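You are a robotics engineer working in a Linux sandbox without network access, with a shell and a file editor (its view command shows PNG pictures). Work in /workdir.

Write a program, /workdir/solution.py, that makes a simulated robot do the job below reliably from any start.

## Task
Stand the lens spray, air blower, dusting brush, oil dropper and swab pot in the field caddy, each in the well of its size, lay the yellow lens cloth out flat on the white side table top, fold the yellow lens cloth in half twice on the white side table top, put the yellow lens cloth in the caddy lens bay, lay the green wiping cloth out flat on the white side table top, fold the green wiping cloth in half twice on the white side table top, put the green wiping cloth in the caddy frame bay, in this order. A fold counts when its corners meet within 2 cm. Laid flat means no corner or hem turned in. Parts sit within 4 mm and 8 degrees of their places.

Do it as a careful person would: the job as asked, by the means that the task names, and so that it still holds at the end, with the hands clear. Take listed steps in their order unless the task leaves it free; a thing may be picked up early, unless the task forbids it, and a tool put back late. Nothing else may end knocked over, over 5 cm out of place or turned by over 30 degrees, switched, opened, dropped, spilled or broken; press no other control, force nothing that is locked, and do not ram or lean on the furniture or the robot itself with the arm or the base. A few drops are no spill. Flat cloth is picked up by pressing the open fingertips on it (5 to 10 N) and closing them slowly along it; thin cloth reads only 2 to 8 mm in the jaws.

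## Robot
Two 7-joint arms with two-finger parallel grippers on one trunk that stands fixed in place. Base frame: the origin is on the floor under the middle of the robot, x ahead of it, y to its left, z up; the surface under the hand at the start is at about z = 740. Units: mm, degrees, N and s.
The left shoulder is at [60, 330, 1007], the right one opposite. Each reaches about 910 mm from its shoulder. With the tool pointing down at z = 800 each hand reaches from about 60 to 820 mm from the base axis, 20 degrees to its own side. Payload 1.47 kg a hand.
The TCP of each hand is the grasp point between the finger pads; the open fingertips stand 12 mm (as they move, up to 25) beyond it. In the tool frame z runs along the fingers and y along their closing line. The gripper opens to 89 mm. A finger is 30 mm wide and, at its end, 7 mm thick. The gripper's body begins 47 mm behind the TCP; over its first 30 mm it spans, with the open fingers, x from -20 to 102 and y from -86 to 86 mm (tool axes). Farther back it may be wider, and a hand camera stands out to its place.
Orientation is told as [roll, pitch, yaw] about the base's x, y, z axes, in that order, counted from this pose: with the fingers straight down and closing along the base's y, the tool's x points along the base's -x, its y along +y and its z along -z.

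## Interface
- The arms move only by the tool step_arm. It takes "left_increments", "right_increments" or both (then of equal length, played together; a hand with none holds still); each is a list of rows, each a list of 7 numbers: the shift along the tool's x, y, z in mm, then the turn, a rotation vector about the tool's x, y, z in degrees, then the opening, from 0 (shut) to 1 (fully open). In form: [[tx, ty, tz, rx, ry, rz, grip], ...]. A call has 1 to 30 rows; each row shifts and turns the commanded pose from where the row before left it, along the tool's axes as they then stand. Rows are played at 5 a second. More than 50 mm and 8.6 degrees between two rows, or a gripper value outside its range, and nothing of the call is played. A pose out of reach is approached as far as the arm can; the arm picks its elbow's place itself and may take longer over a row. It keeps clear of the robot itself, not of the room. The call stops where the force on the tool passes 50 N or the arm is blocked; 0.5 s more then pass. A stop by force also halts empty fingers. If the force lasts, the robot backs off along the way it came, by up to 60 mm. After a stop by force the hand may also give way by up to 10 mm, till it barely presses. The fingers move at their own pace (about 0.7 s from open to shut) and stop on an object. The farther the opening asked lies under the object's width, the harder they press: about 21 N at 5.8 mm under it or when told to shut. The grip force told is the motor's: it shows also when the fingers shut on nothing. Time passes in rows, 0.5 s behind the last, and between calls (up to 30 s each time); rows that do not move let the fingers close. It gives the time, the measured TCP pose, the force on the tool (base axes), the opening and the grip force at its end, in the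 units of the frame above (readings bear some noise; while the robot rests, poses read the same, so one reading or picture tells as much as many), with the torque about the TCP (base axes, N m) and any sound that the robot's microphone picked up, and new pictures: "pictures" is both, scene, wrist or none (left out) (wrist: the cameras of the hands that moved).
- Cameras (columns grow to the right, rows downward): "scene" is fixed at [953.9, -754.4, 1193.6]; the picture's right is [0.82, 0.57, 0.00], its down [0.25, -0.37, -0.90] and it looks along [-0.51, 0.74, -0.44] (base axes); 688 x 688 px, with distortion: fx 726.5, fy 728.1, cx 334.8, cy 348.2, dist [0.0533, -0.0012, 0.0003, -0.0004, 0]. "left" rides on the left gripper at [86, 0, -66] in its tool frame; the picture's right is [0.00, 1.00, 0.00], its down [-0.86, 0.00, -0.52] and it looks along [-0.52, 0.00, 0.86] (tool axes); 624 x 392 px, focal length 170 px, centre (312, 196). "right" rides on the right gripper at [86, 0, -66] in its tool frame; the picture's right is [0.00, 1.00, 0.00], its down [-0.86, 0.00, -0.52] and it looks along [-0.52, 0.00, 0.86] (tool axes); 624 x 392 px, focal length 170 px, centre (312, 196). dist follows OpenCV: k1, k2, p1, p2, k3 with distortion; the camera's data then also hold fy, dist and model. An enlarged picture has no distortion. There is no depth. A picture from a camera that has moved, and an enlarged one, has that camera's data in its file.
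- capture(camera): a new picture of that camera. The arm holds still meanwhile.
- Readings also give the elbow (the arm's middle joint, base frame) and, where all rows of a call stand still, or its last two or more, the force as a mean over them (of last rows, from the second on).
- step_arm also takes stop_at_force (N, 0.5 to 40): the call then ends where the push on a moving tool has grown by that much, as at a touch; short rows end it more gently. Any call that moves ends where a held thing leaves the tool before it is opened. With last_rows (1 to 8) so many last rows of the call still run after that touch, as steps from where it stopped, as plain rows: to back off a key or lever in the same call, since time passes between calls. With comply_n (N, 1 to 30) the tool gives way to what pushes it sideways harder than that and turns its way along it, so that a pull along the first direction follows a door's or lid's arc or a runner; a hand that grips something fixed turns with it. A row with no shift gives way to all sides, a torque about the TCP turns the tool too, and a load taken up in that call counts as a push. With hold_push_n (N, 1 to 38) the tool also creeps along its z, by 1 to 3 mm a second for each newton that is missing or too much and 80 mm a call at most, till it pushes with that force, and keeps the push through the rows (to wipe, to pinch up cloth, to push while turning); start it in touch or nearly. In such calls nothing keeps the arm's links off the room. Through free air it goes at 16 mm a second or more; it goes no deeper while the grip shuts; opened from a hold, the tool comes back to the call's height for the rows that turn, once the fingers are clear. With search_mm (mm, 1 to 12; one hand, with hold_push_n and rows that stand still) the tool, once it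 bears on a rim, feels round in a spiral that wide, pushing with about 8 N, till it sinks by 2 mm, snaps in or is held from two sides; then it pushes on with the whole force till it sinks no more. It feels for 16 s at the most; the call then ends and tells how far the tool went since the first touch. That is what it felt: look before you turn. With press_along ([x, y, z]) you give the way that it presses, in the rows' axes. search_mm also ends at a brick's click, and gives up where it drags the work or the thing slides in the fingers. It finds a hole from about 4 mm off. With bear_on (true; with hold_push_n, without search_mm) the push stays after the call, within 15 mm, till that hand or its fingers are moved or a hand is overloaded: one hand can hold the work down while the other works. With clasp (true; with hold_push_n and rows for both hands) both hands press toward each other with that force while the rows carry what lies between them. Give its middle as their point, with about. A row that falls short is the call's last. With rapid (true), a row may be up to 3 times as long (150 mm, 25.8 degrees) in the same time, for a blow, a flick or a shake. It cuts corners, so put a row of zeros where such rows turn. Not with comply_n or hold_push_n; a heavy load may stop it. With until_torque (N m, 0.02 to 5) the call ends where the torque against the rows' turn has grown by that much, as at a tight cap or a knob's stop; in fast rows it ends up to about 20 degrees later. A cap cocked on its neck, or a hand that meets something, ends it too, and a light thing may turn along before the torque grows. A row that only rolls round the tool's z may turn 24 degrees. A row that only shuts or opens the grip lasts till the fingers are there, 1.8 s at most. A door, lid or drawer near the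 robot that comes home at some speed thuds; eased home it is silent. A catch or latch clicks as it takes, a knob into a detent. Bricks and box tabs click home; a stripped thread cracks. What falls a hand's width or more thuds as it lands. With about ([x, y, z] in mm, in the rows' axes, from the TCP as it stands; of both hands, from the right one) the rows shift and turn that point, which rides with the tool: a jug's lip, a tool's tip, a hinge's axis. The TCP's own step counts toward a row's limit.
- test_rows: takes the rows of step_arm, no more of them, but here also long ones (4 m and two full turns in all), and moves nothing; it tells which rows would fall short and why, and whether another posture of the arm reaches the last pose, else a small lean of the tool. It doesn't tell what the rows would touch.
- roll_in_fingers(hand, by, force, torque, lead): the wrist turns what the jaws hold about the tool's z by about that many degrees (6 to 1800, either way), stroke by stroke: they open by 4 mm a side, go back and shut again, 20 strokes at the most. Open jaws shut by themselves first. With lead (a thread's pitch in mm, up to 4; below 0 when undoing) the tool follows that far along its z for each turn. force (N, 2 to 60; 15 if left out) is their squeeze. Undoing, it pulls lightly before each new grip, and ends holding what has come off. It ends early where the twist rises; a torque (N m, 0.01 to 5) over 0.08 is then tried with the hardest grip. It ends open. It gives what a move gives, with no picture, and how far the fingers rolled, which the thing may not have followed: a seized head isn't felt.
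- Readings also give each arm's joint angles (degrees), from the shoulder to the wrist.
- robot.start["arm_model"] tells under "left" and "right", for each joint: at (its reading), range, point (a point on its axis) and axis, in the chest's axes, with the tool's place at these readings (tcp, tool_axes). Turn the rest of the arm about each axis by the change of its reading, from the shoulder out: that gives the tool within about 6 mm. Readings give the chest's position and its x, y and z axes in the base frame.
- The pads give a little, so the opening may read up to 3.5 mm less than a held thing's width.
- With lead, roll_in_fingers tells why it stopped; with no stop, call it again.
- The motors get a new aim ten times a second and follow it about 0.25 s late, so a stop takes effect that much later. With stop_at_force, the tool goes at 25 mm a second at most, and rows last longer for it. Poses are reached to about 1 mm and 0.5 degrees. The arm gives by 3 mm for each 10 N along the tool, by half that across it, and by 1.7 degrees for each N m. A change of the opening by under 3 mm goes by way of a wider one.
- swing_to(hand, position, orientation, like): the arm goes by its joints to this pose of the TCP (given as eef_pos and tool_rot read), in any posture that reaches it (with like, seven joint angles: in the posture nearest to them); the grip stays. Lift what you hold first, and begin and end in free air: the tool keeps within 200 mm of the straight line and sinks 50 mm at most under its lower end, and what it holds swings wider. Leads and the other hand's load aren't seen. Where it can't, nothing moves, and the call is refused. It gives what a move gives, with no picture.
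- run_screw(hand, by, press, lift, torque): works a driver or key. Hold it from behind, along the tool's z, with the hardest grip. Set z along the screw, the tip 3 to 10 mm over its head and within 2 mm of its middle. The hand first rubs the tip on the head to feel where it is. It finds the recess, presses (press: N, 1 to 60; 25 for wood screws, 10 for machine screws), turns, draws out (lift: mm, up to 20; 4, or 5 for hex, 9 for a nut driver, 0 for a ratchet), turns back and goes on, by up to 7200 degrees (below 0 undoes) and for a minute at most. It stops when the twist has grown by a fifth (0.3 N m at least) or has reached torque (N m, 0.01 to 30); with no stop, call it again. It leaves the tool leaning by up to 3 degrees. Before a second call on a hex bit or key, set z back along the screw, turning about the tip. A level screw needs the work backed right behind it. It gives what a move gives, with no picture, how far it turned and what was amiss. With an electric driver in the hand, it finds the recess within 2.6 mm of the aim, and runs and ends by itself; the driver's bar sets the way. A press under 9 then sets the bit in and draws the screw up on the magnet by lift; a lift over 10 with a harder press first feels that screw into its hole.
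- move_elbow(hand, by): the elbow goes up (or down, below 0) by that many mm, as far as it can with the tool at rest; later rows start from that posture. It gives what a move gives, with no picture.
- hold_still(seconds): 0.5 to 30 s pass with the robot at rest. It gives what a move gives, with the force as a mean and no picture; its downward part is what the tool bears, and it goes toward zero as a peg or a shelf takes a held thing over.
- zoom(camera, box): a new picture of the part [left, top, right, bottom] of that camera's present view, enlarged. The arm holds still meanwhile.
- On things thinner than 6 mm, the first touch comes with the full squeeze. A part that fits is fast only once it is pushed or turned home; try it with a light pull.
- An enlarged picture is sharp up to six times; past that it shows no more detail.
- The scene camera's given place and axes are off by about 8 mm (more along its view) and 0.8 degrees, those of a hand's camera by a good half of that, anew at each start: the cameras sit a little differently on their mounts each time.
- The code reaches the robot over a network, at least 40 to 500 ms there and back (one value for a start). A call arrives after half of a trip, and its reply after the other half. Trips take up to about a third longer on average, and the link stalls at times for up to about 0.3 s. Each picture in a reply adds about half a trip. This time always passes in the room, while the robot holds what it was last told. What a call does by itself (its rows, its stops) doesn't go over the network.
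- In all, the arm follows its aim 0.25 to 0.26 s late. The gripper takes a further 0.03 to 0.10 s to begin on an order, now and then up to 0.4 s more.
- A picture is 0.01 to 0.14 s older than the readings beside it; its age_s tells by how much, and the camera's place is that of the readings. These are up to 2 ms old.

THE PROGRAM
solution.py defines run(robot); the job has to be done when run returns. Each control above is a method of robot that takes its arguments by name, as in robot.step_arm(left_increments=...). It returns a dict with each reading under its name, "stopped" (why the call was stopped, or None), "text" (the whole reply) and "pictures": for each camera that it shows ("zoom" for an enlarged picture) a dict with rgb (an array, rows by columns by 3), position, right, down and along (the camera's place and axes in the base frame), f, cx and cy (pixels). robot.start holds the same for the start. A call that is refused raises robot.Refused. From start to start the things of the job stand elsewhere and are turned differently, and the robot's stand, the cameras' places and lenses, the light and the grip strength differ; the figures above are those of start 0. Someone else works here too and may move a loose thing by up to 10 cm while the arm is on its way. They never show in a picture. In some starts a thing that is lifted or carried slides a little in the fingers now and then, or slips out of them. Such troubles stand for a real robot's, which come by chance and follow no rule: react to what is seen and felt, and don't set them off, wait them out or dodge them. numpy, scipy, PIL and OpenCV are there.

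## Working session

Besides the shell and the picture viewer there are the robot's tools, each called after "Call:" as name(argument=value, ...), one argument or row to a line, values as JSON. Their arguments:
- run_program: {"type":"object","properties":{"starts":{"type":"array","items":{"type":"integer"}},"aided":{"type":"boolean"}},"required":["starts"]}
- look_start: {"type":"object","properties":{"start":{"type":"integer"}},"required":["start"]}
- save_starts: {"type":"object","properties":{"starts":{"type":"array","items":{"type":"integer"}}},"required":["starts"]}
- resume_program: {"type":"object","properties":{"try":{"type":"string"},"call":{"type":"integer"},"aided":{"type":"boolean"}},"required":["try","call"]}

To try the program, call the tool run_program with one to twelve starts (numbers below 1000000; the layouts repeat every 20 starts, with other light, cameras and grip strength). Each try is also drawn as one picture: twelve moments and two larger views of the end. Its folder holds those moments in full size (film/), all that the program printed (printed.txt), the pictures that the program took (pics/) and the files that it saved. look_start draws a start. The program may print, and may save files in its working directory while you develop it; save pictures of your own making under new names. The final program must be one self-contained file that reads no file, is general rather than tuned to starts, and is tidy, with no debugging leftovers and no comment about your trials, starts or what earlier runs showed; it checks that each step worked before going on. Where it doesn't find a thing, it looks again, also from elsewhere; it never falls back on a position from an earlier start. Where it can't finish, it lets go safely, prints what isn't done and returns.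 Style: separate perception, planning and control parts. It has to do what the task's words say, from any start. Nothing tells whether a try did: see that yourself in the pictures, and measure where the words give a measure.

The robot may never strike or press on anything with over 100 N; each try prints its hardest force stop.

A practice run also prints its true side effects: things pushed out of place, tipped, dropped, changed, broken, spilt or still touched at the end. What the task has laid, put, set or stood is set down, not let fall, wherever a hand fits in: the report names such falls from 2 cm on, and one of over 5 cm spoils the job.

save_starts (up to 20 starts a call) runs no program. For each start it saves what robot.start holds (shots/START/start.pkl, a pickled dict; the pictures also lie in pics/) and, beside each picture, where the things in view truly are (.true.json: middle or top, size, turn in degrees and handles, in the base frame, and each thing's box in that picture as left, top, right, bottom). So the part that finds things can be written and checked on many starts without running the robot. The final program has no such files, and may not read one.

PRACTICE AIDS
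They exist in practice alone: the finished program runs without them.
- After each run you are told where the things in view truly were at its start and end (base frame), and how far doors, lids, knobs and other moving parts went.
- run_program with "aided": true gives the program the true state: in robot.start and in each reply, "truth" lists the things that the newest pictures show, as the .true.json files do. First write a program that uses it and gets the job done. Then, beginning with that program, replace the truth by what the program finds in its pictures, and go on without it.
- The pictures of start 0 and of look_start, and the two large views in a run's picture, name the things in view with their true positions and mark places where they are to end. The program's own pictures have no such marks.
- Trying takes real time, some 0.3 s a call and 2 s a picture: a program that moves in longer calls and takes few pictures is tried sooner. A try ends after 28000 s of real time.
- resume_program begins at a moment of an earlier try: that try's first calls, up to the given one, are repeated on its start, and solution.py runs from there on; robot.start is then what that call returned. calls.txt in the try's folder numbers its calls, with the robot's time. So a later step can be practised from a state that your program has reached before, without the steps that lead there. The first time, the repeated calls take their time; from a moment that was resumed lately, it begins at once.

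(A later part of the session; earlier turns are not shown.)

```bash
cd /workdir; cat > /tmp/q7.py <<'E'
import glob,re,sys,json,numpy as np
M=lambda s:[np.array(json.loads(x)) for x in re.findall(r'\[\[.*?\]\]',s)]
R=[]
for run in sys.argv[1:]:
  for d in sorted(glob.glob(f'/workdir/runs/{run}*')):
    L=open(d+'/printed.txt').read().split('\n')
    for i,l in enumerate(L):
        seg=L[:i][::-1]; g=lambda k,n=0:[x for x in seg if k in x][n]
        if 'STEP quarter' in l:
          try:
            H2=M(g('hangs'))[-1]; Q=M(g('SEEN'))[-1]; A=M(g('SEEN',1))[-1]; B=M(g('SEEN',2))[-1]
            m=B.mean(0); o=np.lexsort((B[:,1]<m[1],B[:,0]>m[0]))
            ga=[float(x) for x in re.findall(r'\((\d+\.\d+) ',g('pinched'))]; gr=[float(x) for x in re.findall(r'\((\d+\.\d+) ',g('release'))]
            Q0=(Q-Q.mean(0))[o,:2]; sp=max(np.linalg.norm(a-b) for a in Q for b in Q)
            io=(Q0[1]+Q0[3]-Q0[0]-Q0[2])/2; F=np.array([A[o[1]]-A[o[0]],A[o[3]]-A[o[2]]])[:,:2]
            tag=re.findall(r'TR (\S+)',' '.join(L[i:i+2]))
            R.append((ga[1],f"{run} {d[-3:]} {g('SEEN').split()[4][0]} {tag[0] if tag else '':5} pin {ga[0]:4.1f} {ga[1]:4.1f} rel {gr[0]:4.1f} {gr[1]:4.1f} sp {sp:3.0f} io {io[0]:3.0f} {io[1]:3.0f} | net {io[0]-(F[0,0]-F[1,0])/2:3.0f} {io[1]-F[:,1].mean():3.0f} shear {F[:,0].mean():3.0f} hem {F[:,1].mean():3.0f}"))
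          except Exception as e: print('x',d,e)
for r in sorted(R): print(r[1])
E
python3 /tmp/q7.py 082 083
```

```text
082 221 y       pin  8.3  2.2 rel  2.7  2.2 sp  31 io  12   2 | net   8  -4 shear  -8 hem   6
082 228 y       pin  8.4  2.7 rel  2.8  2.7 sp  23 io  12  -4 | net  12  -4 shear  -5 hem   0
082 235 y       pin  3.1  2.7 rel  3.1  2.7 sp  19 io  10  -4 | net   8  -2 shear   5 hem  -2
083 243 y G44   pin  9.0  2.7 rel  3.6  3.0 sp  37 io   9  -9 | net   4  -5 shear   2 hem  -4
082 221 y       pin  8.3  2.8 rel  2.4  2.8 sp  52 io   1 -14 | net   2   0 shear -14 hem -14
082 236 y       pin 11.5  2.9 rel 11.4  4.0 sp  22 io   9  -4 | net   8  -2 shear   4 hem  -2
083 245 y G44   pin  2.5  2.9 rel  2.5  2.6 sp  42 io  16 -12 | net  14 -10 shear   4 hem  -2
083 246 y G56   pin  3.2  2.9 rel  2.6  2.9 sp  16 io  12  -2 | net   8  -3 shear  -3 hem   0
082 222 y       pin  4.0  3.0 rel  4.1  2.5 sp  38 io  26  -9 | net  20 -14 shear   7 hem   4
082 224 y       pin  2.8  3.1 rel  2.8  2.8 sp  32 io   8  -3 | net   6   3 shear  -4 hem  -6
082 233 y       pin  3.5  3.2 rel  2.9  3.1 sp  16 io   9  -3 | net   7  -2 shear   5 hem  -1
083 240 y G44   pin  2.1  3.2 rel  2.1  3.0 sp  20 io  11  -4 | net  11  -6 shear  -9 hem   3
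082 229 y       pin  4.1  3.3 rel  3.9  3.3 sp  19 io  11  -2 | net   8  -2 shear   8 hem   0
083 257 y G56   pin  3.4  3.4 rel  2.9  3.4 sp  13 io   4   3 | net -16  -6 shear -19 hem   8
083 243 g G44   pin  7.9  3.6 rel  3.0  3.6 sp  33 io  10 -17 | net   6  -6 shear  -6 hem -10
082 233 g       pin  9.7  3.7 rel  9.2  3.7 sp  22 io  11  -8 | net  10  -4 shear  -2 hem  -4
082 221 g       pin  9.4  3.8 rel  9.0  3.6 sp  33 io   9  10 | net   8   6 shear   4 hem   4
083 250 g G56   pin  4.9  3.9 rel  4.5  4.1 sp  10 io   6   2 | net   4   2 shear   1 hem   0
083 257 g G56   pin  4.2  3.9 rel  3.5  4.1 sp  11 io   6  -4 | net   3  -4 shear  -4 hem   0
082 229 g       pin  4.5  4.0 rel  4.3  3.8 sp  24 io   8  -2 | net   6  -2 shear   4 hem  -0
082 238 g       pin  3.5  4.3 rel  3.5  4.5 sp  32 io  18  -4 | net   2  -6 shear  16 hem   2
082 228 g       pin  6.2  4.4 rel  3.6  4.4 sp  15 io   8  -2 | net   5  -1 shear  -4 hem  -2
082 235 g       pin  3.8  4.5 rel  3.9  3.9 sp  31 io   7   1 | net   4   1 shear   4 hem   0
082 227 g       pin  4.0  4.6 rel  4.0  4.6 sp  30 io   6  -1 | net   4   2 shear  -4 hem  -3
082 230 g       pin  3.7  4.6 rel  3.8  4.9 sp  21 io   8   0 | net   2  -4 shear  -6 hem   4
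083 244 y G44   pin  6.5  5.2 rel  3.0  2.8 sp  25 io   8   2 | net   5   2 shear  -8 hem   0
082 222 g       pin  3.7  5.3 rel  3.7  4.9 sp  32 io   6  -9 | net   8  -4 shear  -5 hem  -4
083 252 y G44   pin  3.4  5.8 rel  3.1  4.0 sp  37 io  14  -8 | net  10  -8 shear   6 hem   0
082 224 g       pin  7.2  6.7 rel  3.8  6.5 sp  13 io   6  -2 | net   4  -2 shear  11 hem   0
083 241 g G44   pin  3.9  6.7 rel  3.2  3.8 sp  16 io   0  -3 | net   2   2 shear  -2 hem  -6
082 220 g       pin  4.4  7.4 rel  3.6  4.7 sp  21 io   7  -2 | net   6  -2 shear   3 hem   0
083 246 y G44   pin  2.3  7.5 rel  2.3  2.6 sp  21 io  14 -12 | net  12  -1 shear  -7 hem -12
083 254 y G56   pin  2.9  7.9 rel  2.9  2.3 sp  23 io  15  -8 | net  13  -4 shear  -6 hem  -5
083 240 g G44   pin  3.5  8.0 rel  3.3  4.6 sp  15 io   8  -4 | net   8   0 shear  -1 hem  -4
082 230 y       pin 10.0  8.1 rel 10.0  3.0 sp  25 io  14  -6 | net  14  -6 shear   6 hem  -0
082 236 g       pin 11.2  8.2 rel 11.2  3.9 sp  18 io   4  -3 | net   4   2 shear  -2 hem  -6
083 241 y G56   pin  3.4  8.6 rel  3.3  8.5 sp  34 io  16 -14 | net  14 -12 shear   9 hem  -1
083 252 y G56   pin  9.7  8.6 rel  3.1  2.8 sp  27 io  14  -0 | net   9   2 shear  -2 hem  -2
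082 220 y       pin 10.5  8.7 rel  7.9  2.7 sp  24 io  16  -4 | net  14  -3 shear   4 hem  -2
082 238 y       pin  2.7  8.7 rel  2.7  9.0 sp  41 io  20 -24 | net  18 -24 shear   7 hem  -0
082 233 y       pin  9.3  8.8 rel  7.4  8.0 sp  98 io  44 -75 | net  43 -67 shear   4 hem  -8
083 250 y G44   pin  2.7  9.0 rel  2.7  2.8 sp  36 io  20  -6 | net  15  -8 shear  12 hem   2
082 238 g       pin  3.1  9.1 rel  2.8  9.0 sp  89 io  30 -60 | net  29 -56 shear  -4 hem  -5
083 254 y G44   pin  2.3  9.1 rel  2.3  9.1 sp  49 io  16 -26 | net  20 -22 shear  -5 hem  -4
083 251 y G44   pin  3.1  9.3 rel  3.1  9.3 sp  56 io  28 -32 | net  25 -32 shear   4 hem   0
083 245 y G56   pin 10.5  9.4 rel 10.3  9.4 sp  65 io  30 -36 | net  32 -46 shear   5 hem  10
083 254 y G44   pin  2.3  9.5 rel  2.3  8.9 sp  99 io  44 -68 | net  44 -62 shear   7 hem  -6
```

```bash
cd /workdir; grep -v '^$' runs/083_start248/printed.txt | cut -c1-210 | awk '/SEEN/{f=1} f' | head -90
```

```text
[313 t749 r1062] SEEN yellow 16659 [114.9,211.1] [23.4,38.1,32.7,8.2] open 0.27 top 782.0 [[290,347,741],[341,320,741],[447,216,741],[305,313,760]] 
[313 t749 r1062]   single left [444.7,216.6]
[317 t759 r1085]   pinched ((2.10 [396.8,232.4,766.6]))
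[319 t767 r1128]   release ((2.10 [567.8,-3.5,769.9]))
[325 t775 r1147] SEEN yellow 28199 [164.1,249.4] [2.8,67.6,31.3,11.0] open 0.44 top 762.0 [[385,179,741],[506,162,741],[498,-33,741],[471,101,741]] 
[325 t775 r1147]   pair [388.5,178.0] [500.5,-30.0] 0.90 best 0.90 h 28.30 (0 0)
[330 t786 r1170]   pinched ((8.50 [420.1,140.3,766.2]) (1.80 [519.8,9.3,766.0]))
[332 t793 r1209]   span 164.62 222.90 -37.27 home (1.50 1.80)
[333 t798 r1235]   release ((1.50 [346.2,207.6,769.5]) (1.80 [344.6,-13.2,768.6]))
[338 t805 r1253] SEEN yellow 25310 [157.1,278.5] [6.4,110.7,79.7,9.8] open 0.41 top 767.0 [[374,188,741],[494,89,764],[315,-37,744],[384,79,741]] 
[338 t805 r1253]   pair [497.0,109.8] [317.0,-37.2] -3.35 best -3.35 h -50.76 (0 0)
  [344] > the left wrist leant on something, up to 13 N
[344 t817 r1284]   pinched ((1.70 [458.9,89.4,766.2]) (0.30 [359.7,-8.1,766.7]))
  [345] > the right wrist leant on something, up to 21 N
  [346] STOP: stopped in row 2 (left hand): the arm was blocked (arm near the other arm); the commanded pose is now the measured one
  [346] > the left wrist leant on something, up to 13 N
  [348] > the right wrist leant on something, up to 5 N
[348 t830 r1348]   again right 0.90
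  [350] STOP: stopped in row 10 (right hand): the held thing left the tool; the commanded pose is now the measured one
[352 t840 r1386]   span 138.03 227.20 45.23 away (1.70 0.00)
[358 t858 r1459]   release ((1.70 [570.0,-3.0,771.9]))
[371 t877 r1491] SEEN yellow 32683 [183.0,240.5] [40.7,3.4,70.8,18.8] open 0.5 top 777.0 [[520,147,741],[579,-18,741],[483,104,741],[470,229,741]] 
[371 t877 r1492]   pair [400.2,93.0] [558.2,-40.0] -1.45 best -1.45 h 49.91 (0 0)
[375 t886 r1520]   pinched ((2.30 [436.5,83.3,766.3]) (2.00 [530.8,-3.9,766.5]))
[377 t893 r1554]   span 128.44 162.50 -47.24 home (2.30 2.00)
[378 t898 r1575]   release ((2.30 [345.2,159.0,769.6]) (2.00 [345.5,-5.6,771.2]))
[381 t904 r1587]   untwist [27.1,-50.7,-15.9,153.9,-18.6,62.1,22.3]
[384 t907 r1592] SEEN yellow 45196 [245.3,248.6] [73.1,39.9,12.2,54.4] open 0.69 top 759.0 [[567,42,741],[382,-47,741],[391,148,741],[467,204,741]] 
[384 t907 r1592]   pair [466.0,201.8] [575.0,33.8] 1.02 best 1.02 h 32.98 (0 0)
[388 t918 r1612]   pinched ((2.00 [471.6,160.7,766.4]) (2.10 [548.6,69.3,766.3]))
[390 t924 r1634]   span 119.51 142.90 -40.11 away (1.80 2.10)
[398 t937 r1672]   release ((1.80 [523.4,148.3,770.7]) (2.10 [523.3,2.4,768.6]))
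[406 t949 r1685] SEEN yellow 42932 [198.4,253.1] [17.8,25.2,65.8,3.8] open 0.66 top 773.0 [[526,-13,741],[302,44,766],[331,181,741],[452,141,743]] 
[406 t949 r1686]   pair [352.0,224.8] [520.0,159.8] -1.55 best -1.55 h 68.85 (0 0)
[410 t960 r1708]   pinched ((7.70 [385.6,200.3,766.8]) (2.30 [487.7,158.8,767.9]))
[412 t965 r1728]   span 110.21 118.53 -67.88 away (2.10 2.30)
[418 t976 r1760]   release ((2.10 [523.6,136.6,772.2]) (2.30 [523.8,15.8,770.6]))
[426 t988 r1774] SEEN yellow 43089 [199.7,253.4] [12.5,15.6,59.6,7.4] open 0.66 top 767.0 [[367,-86,741],[349,148,764],[493,172,741],[479,20,755]] 
[426 t988 r1775]   pair [348.0,152.8] [539.0,165.8] 0.54 best 0.54 h 93.89 (-10 0)
[430 t1000 r1795]   pinched ((2.10 [391.7,147.3,767.7]) (3.70 [499.3,158.3,766.7]))
[432 t1006 r1822]   span 108.16 120.31 -95.84 away (2.10 3.70)
[438 t1016 r1854]   release ((2.10 [522.4,137.4,769.3]) (3.70 [523.9,13.7,770.2]))
[446 t1028 r1867] SEEN yellow 48654 [200.9,255.3] [1.8,15.0,8.1,6.6] open 0.76 top 753.0 [[296,193,741],[545,173,742],[536,32,741],[282,41,741]] 
[446 t1028 r1868]   pair [531.0,-8.2] [282.0,-5.2] 1.95 best 1.95 h -90.69 (0 -20)
[453 t1041 r1886]   pinched ((2.90 [492.7,4.2,766.7]) (2.80 [325.8,5.7,769.6]))
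[458 t1051 r1922]   span 166.91 171.50 90.51 away (2.40 2.80)
[463 t1060 r1950]   release ((2.40 [523.3,162.1,770.3]) (2.80 [523.4,-10.0,771.0]))
[466 t1067 r1960]   untwist [-5.8,-49.2,10.2,154.5,8.3,59.8,-1.6]
[470 t1072 r1964] SEEN yellow 48713 [203.4,253.8] [7.0,6.0,5.8,14.6] open 0.75 top 754.0 [[351,-46,741],[348,208,745],[492,187,743],[500,-36,741]] 
[470 t1072 r1964]   pair [349.0,206.8] [354.0,-44.2] 2.16 best 2.16 h 1.14 (0 0)
[474 t1082 r1979]   pinched ((1.70 [361.0,164.6,766.1]) (2.10 [361.6,-1.3,766.1]))
[476 t1088 r1994]   span 165.90 177.50 -0.21 home (1.70 2.10)
[477 t1093 r2004]   release ((1.70 [345.0,166.2,769.8]) (2.10 [344.8,-14.5,771.3]))
[482 t1101 r2011] SEEN yellow 58577 [250.2,254.2] [9.4,56.0,7.6,13.4] open 0.9 top 756.0 [[332,-42,741],[333,193,741],[581,196,746],[507,-2,741]] 
[482 t1101 r2011]   smooth right [585.0,-48.7]
[490 t1121 r2030] SEEN yellow 58625 [250.0,254.0] [8.5,51.6,7.2,11.7] open 0.9 top 754.0 [[333,-44,741],[333,193,741],[581,195,746],[505,-3,741]] 
[490 t1121 r2030]   smooth right [585.7,-48.5]
[498 t1138 r2048] SEEN yellow 57772 [250.5,257.9] [8.5,26.6,46.0,10.2] open 0.87 top 756.0 [[392,-86,741],[359,139,741],[599,173,745],[565,-49,741]] 
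[498 t1138 r2048] TROUBLE the yellow lens cloth could not be laid flat
[498 t1138 r2048] END
                                                                                                                                                                                                                  
                                                                                                                                                                                                                  
```

```bash
cd /workdir; cat > /tmp/q8.py <<'E'
import glob,re,sys,json,numpy as np
M=lambda s:[np.array(json.loads(x)) for x in re.findall(r'\[\[.*?\]\]',s)]
R=[]
sp=lambda Q:max(np.linalg.norm(a-b) for a in Q for b in Q)
for run in sys.argv[1:]:
  for d in sorted(glob.glob(f'/workdir/runs/{run}*')):
    L=open(d+'/printed.txt').read().split('\n')
    for i,l in enumerate(L):
        seg=L[:i][::-1]; g=lambda k,n=0:[x for x in seg if k in x][n]
        if 'STEP quarter' in l:
            B=M(g('SEEN',2))[-1]; m=B.mean(0); o=np.lexsort((B[:,1]<m[1],B[:,0]>m[0]))
        if ' TR P' in l:
            a,b=M(l)[:2]; ga=float(re.findall(r'\((\d+\.\d+) ',g('pinched'))[0]); gr=float(re.findall(r'\((\d+\.\d+) ',g('release'))[0])
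            dd=((b-b.mean(0))-(a-a.mean(0)))[o,0]; dd-=(dd[0]+dd[2])/2
            R.append((ga,f"{run} {d[-3:]} {g('SEEN').split()[4][0]} {l.split(' TR ')[1].split()[0]:8} pin {ga:4.1f} rel {gr:4.1f} sp {sp(a):3.0f} -> {sp(b):3.0f} dx {dd.round().astype(int)}"))
for r in sorted(R): print(r[1])
E
python3 /tmp/q8.py 082 083; grep -n "leant on\|STOP" runs/08[0-3]*/printed.txt | grep -v "left the tool" | cut -c1-190; grep -n "def arms_apart" -A16 src/e_plan.py; cat dev/rs.py | head -40
```

```text
083 246 y P36/1.5  pin  2.4 rel  2.8 sp  18 ->  42 dx [ 1 23 -1 -8]
083 250 y P36/1.5  pin  2.7 rel  2.7 sp  28 ->  49 dx [ 1 18 -1 -7]
083 244 y P46/1.0  pin  3.1 rel  3.2 sp  21 ->  25 dx [ 4 18 -4 -8]
082 230 y P20      pin  3.3 rel  4.3 sp  16 ->  25 dx [  2   0  -2 -22]
082 229 y P20      pin  3.8 rel  3.9 sp  16 ->  18 dx [ 2  3 -2 -3]
083 257 y P36/1.5  pin  4.0 rel  3.0 sp  15 ->  25 dx [ 2 21 -2 -2]
083 245 y P36/1.5  pin  4.1 rel  4.1 sp  32 ->  41 dx [ 4  2 -4  4]
082 221 g P20      pin  4.2 rel  3.5 sp  26 ->  35 dx [  3  11  -3 -13]
082 236 g P8       pin  4.2 rel  4.2 sp  13 ->  21 dx [ 8  5 -8 -5]
082 238 g P20      pin  4.2 rel  4.2 sp  21 ->  32 dx [ 1  6 -1 -6]
083 257 g P36/1.5  pin  4.2 rel  4.2 sp  19 ->   7 dx [-2 -4  2 -8]
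082 228 g P20      pin  4.6 rel  3.4 sp  16 ->  25 dx [  0  12   0 -24]
082 224 y P20      pin  5.6 rel  3.1 sp  25 ->  14 dx [  4   4  -4 -10]
083 241 g P46/1.0  pin  5.6 rel  4.4 sp  10 ->  23 dx [  7  12  -7 -13]
082 227 g P8       pin  5.9 rel  3.9 sp  28 ->  21 dx [ 1  1 -1 -4]
082 230 g P20      pin  6.9 rel  4.5 sp  25 ->  21 dx [  2   0  -2 -20]
083 243 g P46/1.4  pin  7.0 rel  4.9 sp  26 ->  23 dx [  6   7  -6 -18]
083 246 y P36/1.5  pin  7.3 rel  3.1 sp  14 ->  32 dx [ 2 20 -2 -6]
082 220 y P8       pin  7.7 rel  2.1 sp  27 ->  24 dx [  6   6  -6 -20]
083 254 y P46/1.4  pin  7.7 rel  2.5 sp  30 -> 198 dx [-52  24  52  -8]
082 222 y P20      pin  7.9 rel  2.9 sp  32 -> 178 dx [-2 12  2 -2]
082 224 g P20      pin  8.0 rel  4.0 sp  12 ->  13 dx [ 2  4 -2 -2]
082 233 y P8       pin  8.0 rel  7.6 sp  14 ->  20 dx [-2  2  2  2]
083 241 y P46/1.0  pin  8.1 rel  7.4 sp  31 ->  45 dx [ 4 18 -4 -8]
082 221 y P8       pin  8.2 rel  2.8 sp  23 -> 203 dx [-44  50  44  24]
082 228 y P8       pin  8.2 rel  2.8 sp  19 ->  30 dx [ 5 10 -5 -8]
082 236 y P20      pin  8.2 rel  2.7 sp  18 ->  28 dx [ 0  2  0 -2]
083 240 g P46/1.0  pin  8.3 rel  4.7 sp  11 ->  26 dx [ 1 14 -1 -4]
083 250 g P36/1.5  pin  8.3 rel  3.9 sp  11 ->  12 dx [-1  2  1 -8]
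082 222 g P20      pin  8.5 rel  4.8 sp  35 ->  21 dx [  3   8  -3 -12]
082 233 g P20      pin  8.5 rel  3.9 sp  16 ->  20 dx [  0   0   0 -12]
082 235 y P20      pin  8.5 rel  3.3 sp  14 ->  16 dx [ 2  2 -2 -4]
082 238 y P20      pin  8.5 rel  3.1 sp  38 -> 168 dx [-34  28  34   6]
083 252 y P46/1.0  pin  8.8 rel  8.5 sp  27 ->  42 dx [  2  14  -2 -12]
083 243 y P46/1.4  pin  8.9 rel  3.2 sp  29 ->  32 dx [  3   9  -3 -14]
082 235 g P20      pin  9.0 rel  8.5 sp  20 -> 197 dx [-46  29  46  12]
082 229 g P8       pin  9.1 rel  8.9 sp  18 -> 185 dx [-50 -17  50 -30]
082 220 g P20      pin  9.5 rel  8.6 sp  13 ->  14 dx [ 0  6  0 -2]
083 240 y P46/1.4  pin  9.6 rel  9.2 sp  17 ->  11 dx [-1 -5  1 -6]
runs/082_start224/printed.txt:62:  [148] STOP: stopped in row 1 (left hand): the arm was blocked (arm near the other arm); the commanded pose is now the measured one
runs/082_start224/printed.txt:63:  [148] > the left wrist leant on something, up to 8 N
runs/082_start227/printed.txt:121:  [287] STOP: stopped in row 6 (right hand): the force on the tool passed its limit at 68 N (the readings are from after the stop) (hand on the other arm); 
runs/082_start227/printed.txt:122:  [288] STOP: stopped in row 4 (right hand): the force on the tool passed its limit at 51 N (the readings are from after the stop) (hand on the other arm); 
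runs/083_start243/printed.txt:49:  [101] > the right wrist leant on something, up to 9 N
runs/083_start243/printed.txt:52:  [102] > the right wrist leant on something, up to 7 N
runs/083_start243/printed.txt:53:  [103] > the left wrist leant on something, up to 7 N
runs/083_start248/printed.txt:91:  [152] STOP: stopped in row 7 (right hand): the arm was blocked (forearm on something outside); the commanded pose is now the measured one
runs/083_start248/printed.txt:92:  [152] > the right forearm leant on something, up to 57 N
runs/083_start248/printed.txt:182:  [344] > the left wrist leant on something, up to 13 N
runs/083_start248/printed.txt:184:  [345] > the right wrist leant on something, up to 21 N
runs/083_start248/printed.txt:185:  [346] STOP: stopped in row 2 (left hand): the arm was blocked (arm near the other arm); the commanded pose is now the measured one
runs/083_start248/printed.txt:186:  [346] > the left wrist leant on something, up to 13 N
runs/083_start248/printed.txt:187:  [348] > the right wrist leant on something, up to 5 N
85:def arms_apart(poses):
86-    """Whether the two arms keep clear of each other. The elbows' places are less sure than the hands'."""
87-    left, right = (np.column_stack([arm_line(hand, poses[hand]), radii])
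88-                   for hand, radii in (("left", (110, 62, 58, 63)), ("right", (80, 62, 58, 63))))
89-    left, right = (np.linspace(line[:-1], line[1:], 12).reshape(-1, 4) for line in (left, right))
90-    return bool((length(left[:, None, :3] - right[:, :3]) > left[:, None, 3] + right[:, 3]).all())
91-
92-
93-def easy_heading(hand, xy, heading, period=360.0):
94-    """The lap of this heading that twists the wrist least."""
95-    ahead = bearing(np.asarray(xy)[:2] - SHOULDER[hand][:2])
96-    return ahead + (heading - ahead + period / 2) % period - period / 2
97-
98-
99-class ArmModel:
100-    """An arm's joints. Its lean is the angle by which the elbow is swung from straight up to the right."""
101-
from harness import *
import harness, glob
def setup(robot,run):
    L=pickle.load(open(glob.glob(f'/workdir/runs/{run}*')[0]+'/log.pkl','rb'))
    arms=Arms(robot); arms.mounts.update(L['mounts']); lo=Lookout(arms); sc=lo.scene
    T={t['name']:t for t in L['log'][0]['rep']['truth']}; tb=np.array(T['white side table top']['top'][:2])
    sc.table=Frame(tb,0); sc.caddy=Frame(tb+(-22,-275),0); sc.seated=set(TOOLS)
    for h in HANDS: arms.gap[h]=arms.opening(h)
    return arms,lo,ClothWork(arms,lo)
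def tc(cloth): return corners(cloth)
def spread(cloth,dim=2):
    C=tc(cloth)[:,:dim]; return max(length(a-b) for a in C for b in C)
def peek(arms,hand,p,r=90):
    p=np.array(p,float); p=np.r_[p,760][:3]
    return arms.look(hand,[p+(a,b,c) for a in(-r,r) for b in(-r,r) for c in(-r/2,r/2)])
def scene_peek(robot,p,r=120):
    pic=robot.start['pictures'].get('scene') or pickle.load(open('/workdir/shots/0/start.pkl','rb'))['pictures']['scene']
    d=np.array(p,float)-pic['position']; z=d@pic['along']; u=pic['cx']+pic['f']*(d@pic['right'])/z; v=pic['cy']+pic['f']*(d@pic['down'])/z; k=pic['f']*r/z
    robot.zoom(camera='scene',box=[int(max(u-k,0)),int(max(v-k,0)),int(min(u+k,687)),int(min(v+k,687))])
def bull(w,hand,tip,inward,inner=26,gap=44,push=6,both=False,head=None):
    """outer finger on the table beyond tip; inner finger on the cloth"""
    P=tip+inward*(inner-gap/2); H=easy_heading(hand,P,bearing(inward)+90,180) if head is None else head
    return w.pinch({hand:Pinch(pose_at(P,PINCH_Z,H),gap,np.zeros(2) if both else inward)},push=push)
def sweep(w,hand,edge,inward,inner=26,gap=44,push=6,roll=0.,tilt=0.,head=None,anchor=1.):
    """outer finger beyond the edge, lower by roll"""
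    H=easy_heading(hand,edge,bearing(inward)+90,180) if head is None else head
    sgn=np.sign(toward(H-90)@-inward)   # +y finger is the outer one
    P=edge+inward*(inner-gap/2)-inward*22*np.sin(np.radians(roll))-toward(H)*22*np.sin(np.radians(tilt))
    return w.pinch({hand:Pinch(pose_at(P,PINCH_Z,H,tilt,sgn*roll),gap,anchor*inward)},push=push)
```

```bash
cd /workdir; cat src/f_arms.py | sed -n 1,181p; grep -v '^$' runs/083_start244/printed.txt | cut -c1-210 | grep -B9 -A4 "open 0.1 \|open 0.09 \|open 0.10 " | head -30
```

```text
# ======================================================================================
# Control: the arms
# ======================================================================================

ROW_SHIFT, ROW_TURN, ROWS_A_CALL = 48.0, 8.3, 30
LEFT_LEAN = (22.0, 56.0)  # keeps the left elbow away from the wall beside the table


class Arms:
    """Moves the hands from Pose to Pose and takes their cameras' pictures."""

    def __init__(self, robot):
        self.robot, self.reply = robot, robot.start
        self.models = {hand: ArmModel(robot.start, hand) for hand in HANDS}
        self.mounts = {hand: np.zeros(6) for hand in HANDS}
        self.gap = {hand: FULL_GAP for hand in HANDS}
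        self.aim, self.pose = {}, {}
        for hand in HANDS:
            self._take_reading(hand)

    def _take_reading(self, hand):
        """Goes on from where the hand is measured to be. The wrist joint tells the heading's lap."""
        pos, axes = self.aim[hand] = read_pose(self.reply, hand)
        wrist = self.joints(hand)[6] * (1 if hand == "left" else -1)
        about = bearing(pos - SHOULDER[hand]) + wrist
        heading, dip, roll = Rotation.from_matrix(axes).as_euler("ZYX", degrees=True)
        self.pose[hand] = Pose(pos, about + wrap(heading - about), -dip, wrap(roll - 180.0))

    def _follow_reading(self, hand):
        """Keeps the believed command near the readings, so that small misses don't add up."""
        (pos, axes), (read_pos, read_axes) = self.aim[hand], read_pose(self.reply, hand)
        turn = Rotation.from_matrix(axes.T @ read_axes).as_rotvec()
        if length(read_pos - pos) > 8.0 or length(turn) > np.radians(3.0):
            self._take_reading(hand)
        else:
            self.aim[hand] = (pos + 0.25 * (read_pos - pos),
                              axes @ Rotation.from_rotvec(0.25 * turn).as_matrix())

    def position(self, hand):
        return np.array(self.reply[hand + "_eef_pos"], float)

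    def lifted(self, hand, z):
        """The hand's present pose, raised to this height if it is lower; a long arm draws back for it."""
        pose = raised(self.pose[hand], max(self.pose[hand].pos[2], z))
        back = 5 * unit((SHOULDER[hand] - pose.pos)[:2])
        while 0 < reach_margin(hand, shifted_by(pose, back)) - reach_margin(hand, pose) and reach_margin(hand, pose) < 8:
            pose = shifted_by(pose, back)
        return pose

    def force(self, hand):
        return np.array(self.reply[hand + "_force"], float)

    def joints(self, hand):
        return np.array(self.reply[hand + "_joint angles"], float)

    def opening(self, hand):
        return float(self.reply[hand + "_finger_gap"])

    def play(self, tracks, **options):
        """Plays equally long lists of (Pose, gap), one for each hand. Gives the reason of a stop, if any."""
        while any(tracks.values()):
            count, rows = ROWS_A_CALL, {}
            if "left" in tracks:
                count = self._mind_left_elbow([pose for pose, _ in tracks["left"][:count]])
            for hand, track in tracks.items():
                pos, axes = self.aim[hand]
                rows[hand + "_increments"] = []
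                for pose, gap in track[:count]:
                    shift = axes.T @ (pose.pos - pos)
                    turn = Rotation.from_matrix(axes.T @ tool_axes(*pose[1:]))
                    turn = turn.as_rotvec(degrees=True)
                    shift *= min(1.0, ROW_SHIFT / max(length(shift), 1e-9))
                    turn *= min(1.0, ROW_TURN / max(length(turn), 1e-9))
                    rows[hand + "_increments"].append(np.r_[shift, turn, gap / FULL_GAP].tolist())
                    pos = pos + axes @ shift
                    axes = axes @ Rotation.from_rotvec(turn, degrees=True).as_matrix()
                self.aim[hand], self.pose[hand], self.gap[hand] = (pos, axes), pose, gap
            self.reply = self.robot.step_arm(**rows, **options)
            fell_short = re.search(r"out of reach.*?row (\d+)", self.reply["text"])
            count = int(fell_short[1]) if fell_short else count
            for hand in tracks:
                if self.reply["stopped"] or fell_short or "hold_push_n" in options:
                    self._take_reading(hand)
                else:
                    self._follow_reading(hand)
            if self.reply["stopped"]:
                return self.reply["stopped"]
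            tracks = {hand: track[count:] for hand, track in tracks.items()}
        return None

    def follow(self, routes, gap=None, step=44.0, eased=False, rest=0, **options):
        """Takes each hand through its list of poses, in step with the other one."""
        keys = np.array([[np.hstack(pose) for pose in (self.pose[hand], *route)]
                         for hand, route in routes.items()])
        legs = np.diff(keys, axis=1)
        effort = np.maximum(length(legs[..., :3]) / step, length(legs[..., 3:]) / 7.8).max(axis=0)
        if eased:
            marks = np.r_[0.0, np.cumsum(effort + 1e-6)]
            count = int(np.ceil(marks[-1] * np.pi / 2))
            times = marks[-1] * (1 - np.cos(np.pi * np.arange(1, count + 1) / count)) / 2
        else:
            marks = np.r_[0.0, np.cumsum(np.maximum(np.ceil(effort), 1))]
            times = np.arange(1, marks[-1] + 1)
        times = np.r_[times, [marks[-1]] * rest]
        tracks = {}
        for hand, key in zip(routes, keys):
            states = np.array([np.interp(times, marks, column) for column in key.T]).T
            opening = self.gap[hand] if gap is None else gap
            tracks[hand] = [(Pose(state[:3], *state[3:]), opening) for state in states]
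        return self.play(tracks, **options)

    def go(self, hand, *poses, **options):
        return self.follow({hand: poses}, **options)

    def set_gaps(self, hands, gap, rows=1, **options):
        """Opens or shuts the fingers evenly over so many rows."""
        return self.play({hand: [(self.pose[hand], float(value))
                                 for value in np.linspace(self.gap[hand], gap, rows + 1)[1:]]
                          for hand in hands}, **options)

    def reached(self, hand, pose, within=6.0):
        return length(self.position(hand) - pose.pos) < within

    def _mind_left_elbow(self, poses):
        """Sets the left elbow so that it keeps its lean; gives for how many of these poses it will."""
        low, high = LEFT_LEAN
        for may_set in (True, False):
            leans = self.models["left"].leans_along(self.joints("left"), poses)
            strays = (leans < min(low, leans[0] - 3)) | (leans > max(high, leans[0] + 3))
            if not strays.any():
                return len(poses)
            if may_set:
                self.lean_elbow("left", np.clip(leans[0] + (low + high - leans.min() - leans.max()) / 2,
                                                low + 3, high - 3))
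        return max(int(strays.argmax()) - 1, 2)

    def lean_elbow(self, hand, goal):
        model, angles = self.models[hand], self.joints(hand)
        overturned = hand == "left" and angles[1] > 0 and angles[0] > 0
        if overturned:
            angles = wrap(angles * (1, -1, 1, 1, 1, 1, 1) + (180, 0, 180, 0, 0, 0, 0))
        lean, wanted = model.lean(angles), model.with_lean(angles, goal)
        if lean < 10 or overturned: note('  lean', hand, lean, goal, model.lean(wanted), overturned)
        if lean < 10 or overturned:
            self._swing(hand, wanted)
        elif abs(lean - model.lean(wanted)) > 4:
            elbows = [model.links(each)[0][3] for each in (angles, wanted)]
            self.reply = self.robot.move_elbow(hand=hand, by=float(elbows[1][2] - elbows[0][2]))

    def untwist_right_arm(self):
        """Brings the right arm back to its plain posture if it has begun to wind up. Needs free air."""
        angles, pose = self.joints("right"), self.pose["right"]
        ahead = bearing(pose.pos - SHOULDER["right"])
        if abs(self.models["right"].lean(angles)) > 12 or max(abs(angles[2]), abs(angles[4])) > 70:
            note('  untwist', angles)
            self._swing("right", np.array([ahead, 0, 0, 120, 0, 70, ahead - pose.heading]))

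    def _swing(self, hand, like):
        try:
            self.reply = self.robot.swing_to(hand=hand, position=self.reply[hand + "_eef_pos"],
                                             orientation=self.reply[hand + "_tool_rot"],
                                             like=like.tolist())
        except self.robot.Refused:
            return
        self._take_reading(hand)

    def views(self):
        """The hand pictures that came with the last reply."""
        return [View(picture, hand, self.reply, self.mounts)
                for hand, picture in self.reply["pictures"].items() if hand in HANDS]

    def look(self, hand, points=None):
        """A new picture of a hand's camera, enlarged to frame the points if any are given."""
        if points is None:
            picture = self.robot.capture(camera=hand)["pictures"][hand]
        else:
            box = framing_box(*read_pose(self.reply, hand), points)
            picture = self.robot.zoom(camera=hand, box=box)["pictures"]["zoom"]
        return View(picture, hand, self.reply, self.mounts)
```

```bash
cd /workdir; sed -n 1,125p runs/083_start248/printed.txt | cut -c1-200 | grep -v '^ *$'; echo; sed -n 44,56p runs/083_start243/printed.txt | cut -c1-220
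```

```text
[14 t30 r32] mounts left:[0.0,3.8,13.7,-0.3,0.1,0.3] right:[5.7,0.9,-2.5,0.1,-0.4,0.3] table [508.0,104.0] 0.00
[14 t30 r35] caddy [488.0,-176.5] -0.41 0.71
[14 t30 r37] lens spray [-0.3,-0.6] 0.39
[14 t30 r40] air blower [-0.5,-1.2] 0.58
[14 t30 r45] dusting brush [0.0,-0.2] 0.40
[14 t30 r46] oil dropper [0.2,-0.1] 0.57
[14 t30 r51] swab pot [-0.8,-0.2] 0.53
[14 t30 r51] yellow lens cloth [367.7,307.6] 90.51 [367.0,313.0]
[14 t30 r51] green wiping cloth [507.2,314.0] 68.91 [515.0,322.0]
[17 t46 r66] lens spray right ([393.2,18.6,802.0] 46.30 30.00 0.00) room 18.31 hover [-0.4,-1.0,-0.5] 0.49
[21 t53 r72]   closed 31.20 [-0.1,-0.5,3.5] [0.2,0.3,0.8]
  [22] STOP: stopped in row 8 (right hand): the held thing left the tool; the commanded pose is now the measured one
[22 t56 r76]   lost 0.00 [439.3,-25.9,933.7]
[28 t65 r88] lens spray [-0.2,0.3] 0.30
[28 t65 r105]   search (([398.2,23.0,760.4] 0.15) ([400.7,20.8,789.4] 0.29) ([396.1,58.9,806.1] 0.06)) [401.0,20.0,790.0]
[35 t90 r135]   close [401.0,19.9,790.1] [0.3,-1.7,100.0] 0.14 [401.0,20.0,790.0] 0
[41 t102 r150]   close [400.9,19.7,748.9] [-0.5,0.6,-100.0] 0.10 [401.0,20.0,790.0] 0
[47 t113 r166]   close [391.0,51.8,812.5] [-31.7,77.1,55.2] 0.00 [401.0,20.0,790.0] 0
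[47 t113 r167] air blower [-0.7,-1.3] 0.53
[47 t113 r167] dusting brush [-0.1,-0.2] 0.30
[47 t113 r167] oil dropper [-0.1,-0.4] 0.64
[47 t113 r168] swab pot [-0.8,-0.2] 0.60
[51 t125 r185]   untwist [40.3,-41.9,-22.9,164.2,-31.7,28.3,23.0]
[53 t130 r193] lens spray [-0.3,-0.2] 0.35
[53 t130 r193] air blower [-0.7,-1.4] 0.71
[53 t130 r194] dusting brush [-0.9,0.4] 0.61
[53 t130 r194] oil dropper [0.2,0.1] 0.56
[53 t130 r194] swab pot [-0.6,-0.1] 0.57
[57 t139 r205] lens spray right ([395.1,14.1,802.0] 45.76 30.00 0.00) room 13.91 hover [0.2,-0.3,-0.5] 0.48
[61 t148 r218]   closed 31.10 [-0.2,0.1,0.3] [-0.3,0.4,0.9]
[63 t153 r228]   caddy [-0.0,-0.2] 0.01 0.63
[64 t157 r235]   high 1.00 [0.0,0.0] [0.4,0.5] 31.10
[67 t160 r242]   caddy [-0.1,0.1] 0.15 0.64
[68 t160 r243]   seated 0.48 [617.0,-177.0,793.0] 0
[70 t163 r248] air blower right ([459.0,-26.3,802.0] 37.28 30.00 0.00) room 21.90 hover [-0.7,-0.9,0.0] 0.66
[74 t170 r259]   closed 43.10 [0.2,-0.5,-0.2] [0.0,-0.2,0.1]
[76 t174 r265]   caddy [0.1,-0.3] 0.08 0.45
[77 t177 r269]   high -0.10 [0.0,0.0] [-0.2,0.0] 43.10
[80 t181 r273]   caddy [0.3,0.0] -0.13 0.47
[81 t181 r274]   seated 0.57 [680.0,-134.0,803.0] 0
[83 t185 r279] dusting brush right ([264.9,-26.4,799.0] 19.72 30.00 0.00) room 23.93 hover [0.5,0.2,0.0] 0.46
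[87 t192 r285]   closed 24.20 [0.0,-0.3,0.1] [-0.6,-0.0,-0.3]
[89 t196 r291]   caddy [-0.4,-0.2] 0.15 0.50
[90 t199 r295]   high 27.10 [0.0,0.0] [0.7,0.5] 24.10
[91 t200 r297]   high 27.10 [1.2,0.7] [0.6,-1.0] 24.10
[92 t202 r299]   high 27.20 [-0.0,-1.4] [0.6,0.2] 24.10
[93 t203 r302]   high 26.90 [-1.2,0.7] [-0.3,-0.1] 24.10
[94 t205 r304]   high 27.00 [1.2,0.7] [-0.8,0.0] 24.10
[95 t206 r306]   high 27.20 [-0.0,-1.4] [-0.1,0.6] 24.10
[96 t208 r309]   high 26.90 [-1.2,0.7] [0.9,-0.6] 24.10
[97 t210 r311]   high 27.10 [1.6,2.3] [-0.3,-0.2] 24.10
[98 t211 r313]   high 27.60 [0.1,-2.8] [-0.2,0.2] 24.10
[99 t213 r317]   high 27.00 [-1.7,2.2] [0.0,-0.3] 24.10
[100 t215 r321]   high 26.90 [2.7,-0.8] [-0.4,0.4] 24.10
[101 t217 r324]   high 28.60 [-2.6,-1.0] [0.3,-0.2] 24.10
[102 t218 r327]   high 26.90 [1.6,2.3] [-0.8,-0.7] 24.10
[103 t220 r331]   high 27.30 [0.1,-2.8] [0.3,1.4] 24.10
[104 t222 r334]   high 26.80 [-1.7,2.2] [0.7,-1.5] 24.10
[105 t224 r337]   high 27.00 [2.7,-0.8] [-1.4,0.5] 24.10
[106 t225 r340]   high 28.60 [-2.6,-1.0] [0.3,0.0] 24.10
[107 t227 r343]   high 27.40 [0.2,4.4] [-0.0,0.1] 24.10
[108 t229 r346]   high 27.60 [1.8,-4.0] [-0.1,0.0] 24.10
[109 t230 r348]   high 28.50 [-3.3,2.9] [1.0,0.5] 24.10
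[110 t232 r351]   high 26.60 [4.3,-1.1] [0.2,0.6] 24.10
[111 t234 r354]   high 29.10 [-4.3,-0.8] [-0.9,-1.4] 24.10
[112 t236 r356]   high 26.70 [3.5,2.6] [-0.2,0.3] 24.10
[113 t237 r358]   high 28.50 [-2.0,-3.9] [-0.0,0.3] 24.10
[114 t239 r360]   high 27.40 [0.2,4.4] [-0.1,-0.3] 24.10
[115 t241 r364]   high 27.50 [1.8,-4.0] [0.3,0.4] 24.10
[116 t243 r366]   high 28.40 [-3.3,2.9] [0.2,-0.4] 24.10
[117 t244 r368]   high 26.60 [4.3,-1.1] [-0.2,0.3] 24.10
[118 t246 r371]   high 28.70 [-4.3,-0.8] [0.2,-0.9] 24.10
[119 t248 r372]   high 26.90 [3.5,2.6] [-0.2,0.4] 24.10
[120 t250 r375]   high 28.00 [-2.0,-3.9] [0.4,0.1] 24.10
[120 t250 r375]   lost 24.10 [599.5,-120.8,831.0]
  [121] > right hand out of reach, approached as far as the arm can: row 10 (row 10: joint 6, 7 at its end (1 is at the shoulder); short by 19.0 mm and 0.0 degrees)
  [122] > right hand out of reach, approached as far as the arm can: row 1 (row 1: joint 7 at its end (1 is at the shoulder); short by 42.0 mm and 0.0 degrees)
  [123] > right hand out of reach, approached as far as the arm can: row 1 (row 1: joint 6, 7 at its end (1 is at the shoulder); short by 45.0 mm and 1.0 degrees)
  [124] > right hand out of reach, approached as far as the arm can: row 1 (row 1: joint 6, 7 at its end (1 is at the shoulder); short by 43.0 mm and 1.0 degrees)
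[128 t269 r397]   untwist [100.6,82.1,-117.6,127.5,-102.7,-78.6,158.0]
[130 t275 r404] dusting brush [-3.9,11.9] 0.07
[130 t275 r423]   search (([509.2,-47.0,754.5] 0.41) ([650.9,-271.9,788.2] 0.10) ([677.8,-262.6,777.2] 0.01) ([498.3,-276.8,831.1] 0.18)) [509.0,-47.0,753.0]
[137 t304 r454]   close [509.1,-47.2,754.2] [90.9,-41.6,4.0] 0.45 [509.0,-47.0,753.0] 88
[137 t304 r454] oil dropper [-14.4,-19.2] 0.07
[137 t304 r467]   search (([583.4,23.7,748.1] 0.53) ([583.3,24.0,748.2] 0.52) ([571.6,-2.7,805.5] 0.02) ([572.8,11.5,772.6] 0.04)) [584.0,25.0,748.0]
[143 t326 r494]   close [584.0,24.3,747.8] [67.4,73.9,-0.5] 0.52 [584.0,25.0,748.0] 90
[143 t326 r495] swab pot [-1.4,-0.4] 0.48
[143 t326 r496]   shift dusting brush ((right ([510.8,-48.0,772.8] -24.59 -20 0.00) 24.00 42.00) (right ([463.2,64.0,787.6] 90.67 67.74 0.00) 24.00 40.00))
[145 t334 r502] dusting brush right ([510.8,-48.0,772.8] -24.59 -20 0.00) room 0.90 hover [0.5,-0.6,1.2] 0.46
[149 t342 r507]   closed 23.30 [0.6,0.0,0.0] [0.1,-0.5,0.2]
  [152] STOP: stopped in row 7 (right hand): the arm was blocked (forearm on something outside); the commanded pose is now the measured one
  [152] > the right forearm leant on something, up to 57 N
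[154 t355 r525]   set down [472.0,85.0,785.0] 0 [-53.0,94.0,69.0,129.0,-57.0,12.0,-55.0]
[155 t359 r529]   untwist [-136.3,30.7,169.2,156.9,-38.5,32.0,57.5]
[157 t367 r535] dusting brush [-0.3,-0.0] 0.66
[157 t367 r535] oil dropper [-17.1,-19.0] 0.10
[157 t367 r548]   search (([583.3,23.4,747.6] 0.54) ([565.5,60.8,792.7] 0.09) ([580.5,31.3,756.8] 0.19) ([583.6,23.5,747.3] 0.54)) [584.0,25.0,748.0]
[163 t389 r565]   untwist [83.4,18.2,-42.5,117.5,19.3,20.0,-4.6]
[165 t392 r571]   close [583.6,24.2,747.9] [67.1,74.2,-0.9] 0.52 [584.0,25.0,748.0] 90
[165 t392 r571] swab pot [-1.0,-0.4] 0.61
[165 t392 r571]   shift oil dropper ((right ([584.9,25.6,767.9] 47.87 0 0.00) 16.00 34.00) (right ([582.0,36.0,768.0] 124.87 0.54 0.00) 16.00 32.00))
[167 t398 r577] oil dropper right ([584.9,25.6,767.9] 47.87 0 0.00) room 40.00 hover [-0.3,-0.8,-0.1] 0.49
[171 t406 r583]   closed 16.00 [-0.3,0.7,0.9] [-0.1,0.7,-0.2]
[175 t415 r593]   set down [581.0,35.0,748.0] 90 [1.0,55.0,52.0,80.0,-44.0,66.0,-67.0]
[179 t423 r601]   untwist [-136.1,41.5,153.3,163.4,-36.7,28.6,27.2]
[181 t430 r608] dusting brush [-0.4,-0.2] 0.71
[181 t430 r608] oil dropper [-5.5,9.7] 0.06
[181 t430 r623]   search (([581.9,33.6,748.0] 0.57) ([582.0,33.6,748.2] 0.57) ([592.5,18.1,770.3] 0.02) ([557.7,-11.8,806.4] 0.03)) [581.0,35.0,748.0]
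[189 t455 r646]   close [581.2,34.3,747.2] [-57.9,81.5,2.1] 0.52 [581.0,35.0,748.0] 90
[189 t455 r646] swab pot [-0.8,-0.2] 0.58
[189 t455 r647]   shift oil dropper ((right ([580.0,35.9,767.2] 125.41 0 0.00) 16.00 34.00) (right ([581.6,36.5,768.0] 124.87 -1.18 0.00) 16.00 32.00))
[191 t464 r653] oil dropper right ([580.0,35.9,767.2] 125.41 0 0.00) room 31.12 hover [0.6,-1.2,-0.8] 0.49
[195 t471 r659]   closed 15.70 [0.7,-0.5,-0.6] [0.1,-0.2,0.8]
[199 t477 r666]   set down [583.0,36.0,748.0] 90 [9.0,49.0,38.0,81.0,-33.0,61.0,-72.0]
[200 t483 r670]   untwist [-17.5,-39.7,57.3,150.7,19.3,32.8,34.7]
[202 t487 r676] dusting brush [-0.7,0.1] 0.53
[202 t487 r676] oil dropper [-5.9,12.9] 0.04
[202 t487 r688]   search (([583.7,34.8,747.3] 0.53) ([582.7,36.2,750.7] 0.45) ([550.3,4.9,808.5] 0.03) ([588.6,26.4,772.4] 0.05)) [583.0,36.0,748.0]
[209 t510 r713]   close [582.8,35.4,747.4] [-57.7,81.7,0.0] 0.51 [583.0,36.0,748.0] 90
[209 t510 r713] swab pot [-1.1,-0.1] 0.57
[209 t510 r714]   shift oil dropper ((right ([581.7,37.0,767.4] 125.26 0 0.00) 16.00 34.00) (right ([581.9,36.1,768.0] 124.87 -0.00 0.00) 16.00 32.00))
[211 t518 r726] oil dropper right ([581.7,37.0,767.4] 125.26 0 0.00) room 33.42 hover [0.2,-0.9,-0.6] 0.47
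[215 t526 r736]   closed 15.10 [0.2,-1.5,-0.3] [0.5,-0.4,-0.2]
[219 t532 r743]   set down [582.0,36.0,748.0] 90 [26.0,43.0,12.0,82.0,-10.0,56.0,-84.0]
[221 t538 r750]   untwist [4.5,-38.3,28.8,161.9,9.6,25.5,19.6]

[84 t178 r233]   pinched ((7.60 [545.7,233.4,766.9]))
  [85] STOP: stopped in row 12 (left hand): the held thing left the tool; the commanded pose is now the measured one
[88 t188 r267]   release ((0.00 [654.3,-6.8,769.1]))
[94 t198 r279] SEEN yellow 19637 [108.9,226.3] [39.6,2.9,33.7,23.7] open 0.33 top 782.0 [[512,366,741],[486,243,741],[446,149,741],[452,278,742]] 
[94 t198 r279]   pair [551.8,343.9] [446.8,154.9] 1.39 best 1.39 h -29.05 (0 -10)
  [101] > the right wrist leant on something, up to 9 N
[101 t214 r308]   pinched ((8.10 [516.5,315.0,767.8]) (1.70 [459.1,204.0,768.1]))
  [102] > left hand out of reach, approached as far as the arm can: row 1
  [102] > the right wrist leant on something, up to 7 N
  [103] > the left wrist leant on something, up to 7 N
[106 t227 r351]   span 124.96 190.80 27.34 away (8.20 1.70)
[108 t233 r374]   release ((8.50 [673.9,179.1,771.1]) (1.70 [675.7,-14.5,771.1]))
[115 t245 r391] SEEN yellow 26315 [175.7,246.4] [63.7,101.4,13.2,2.6] open 0.44 top 776.0 [[647,225,741],[554,105,741],[701,-10,741],[519,134,741]] 
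```

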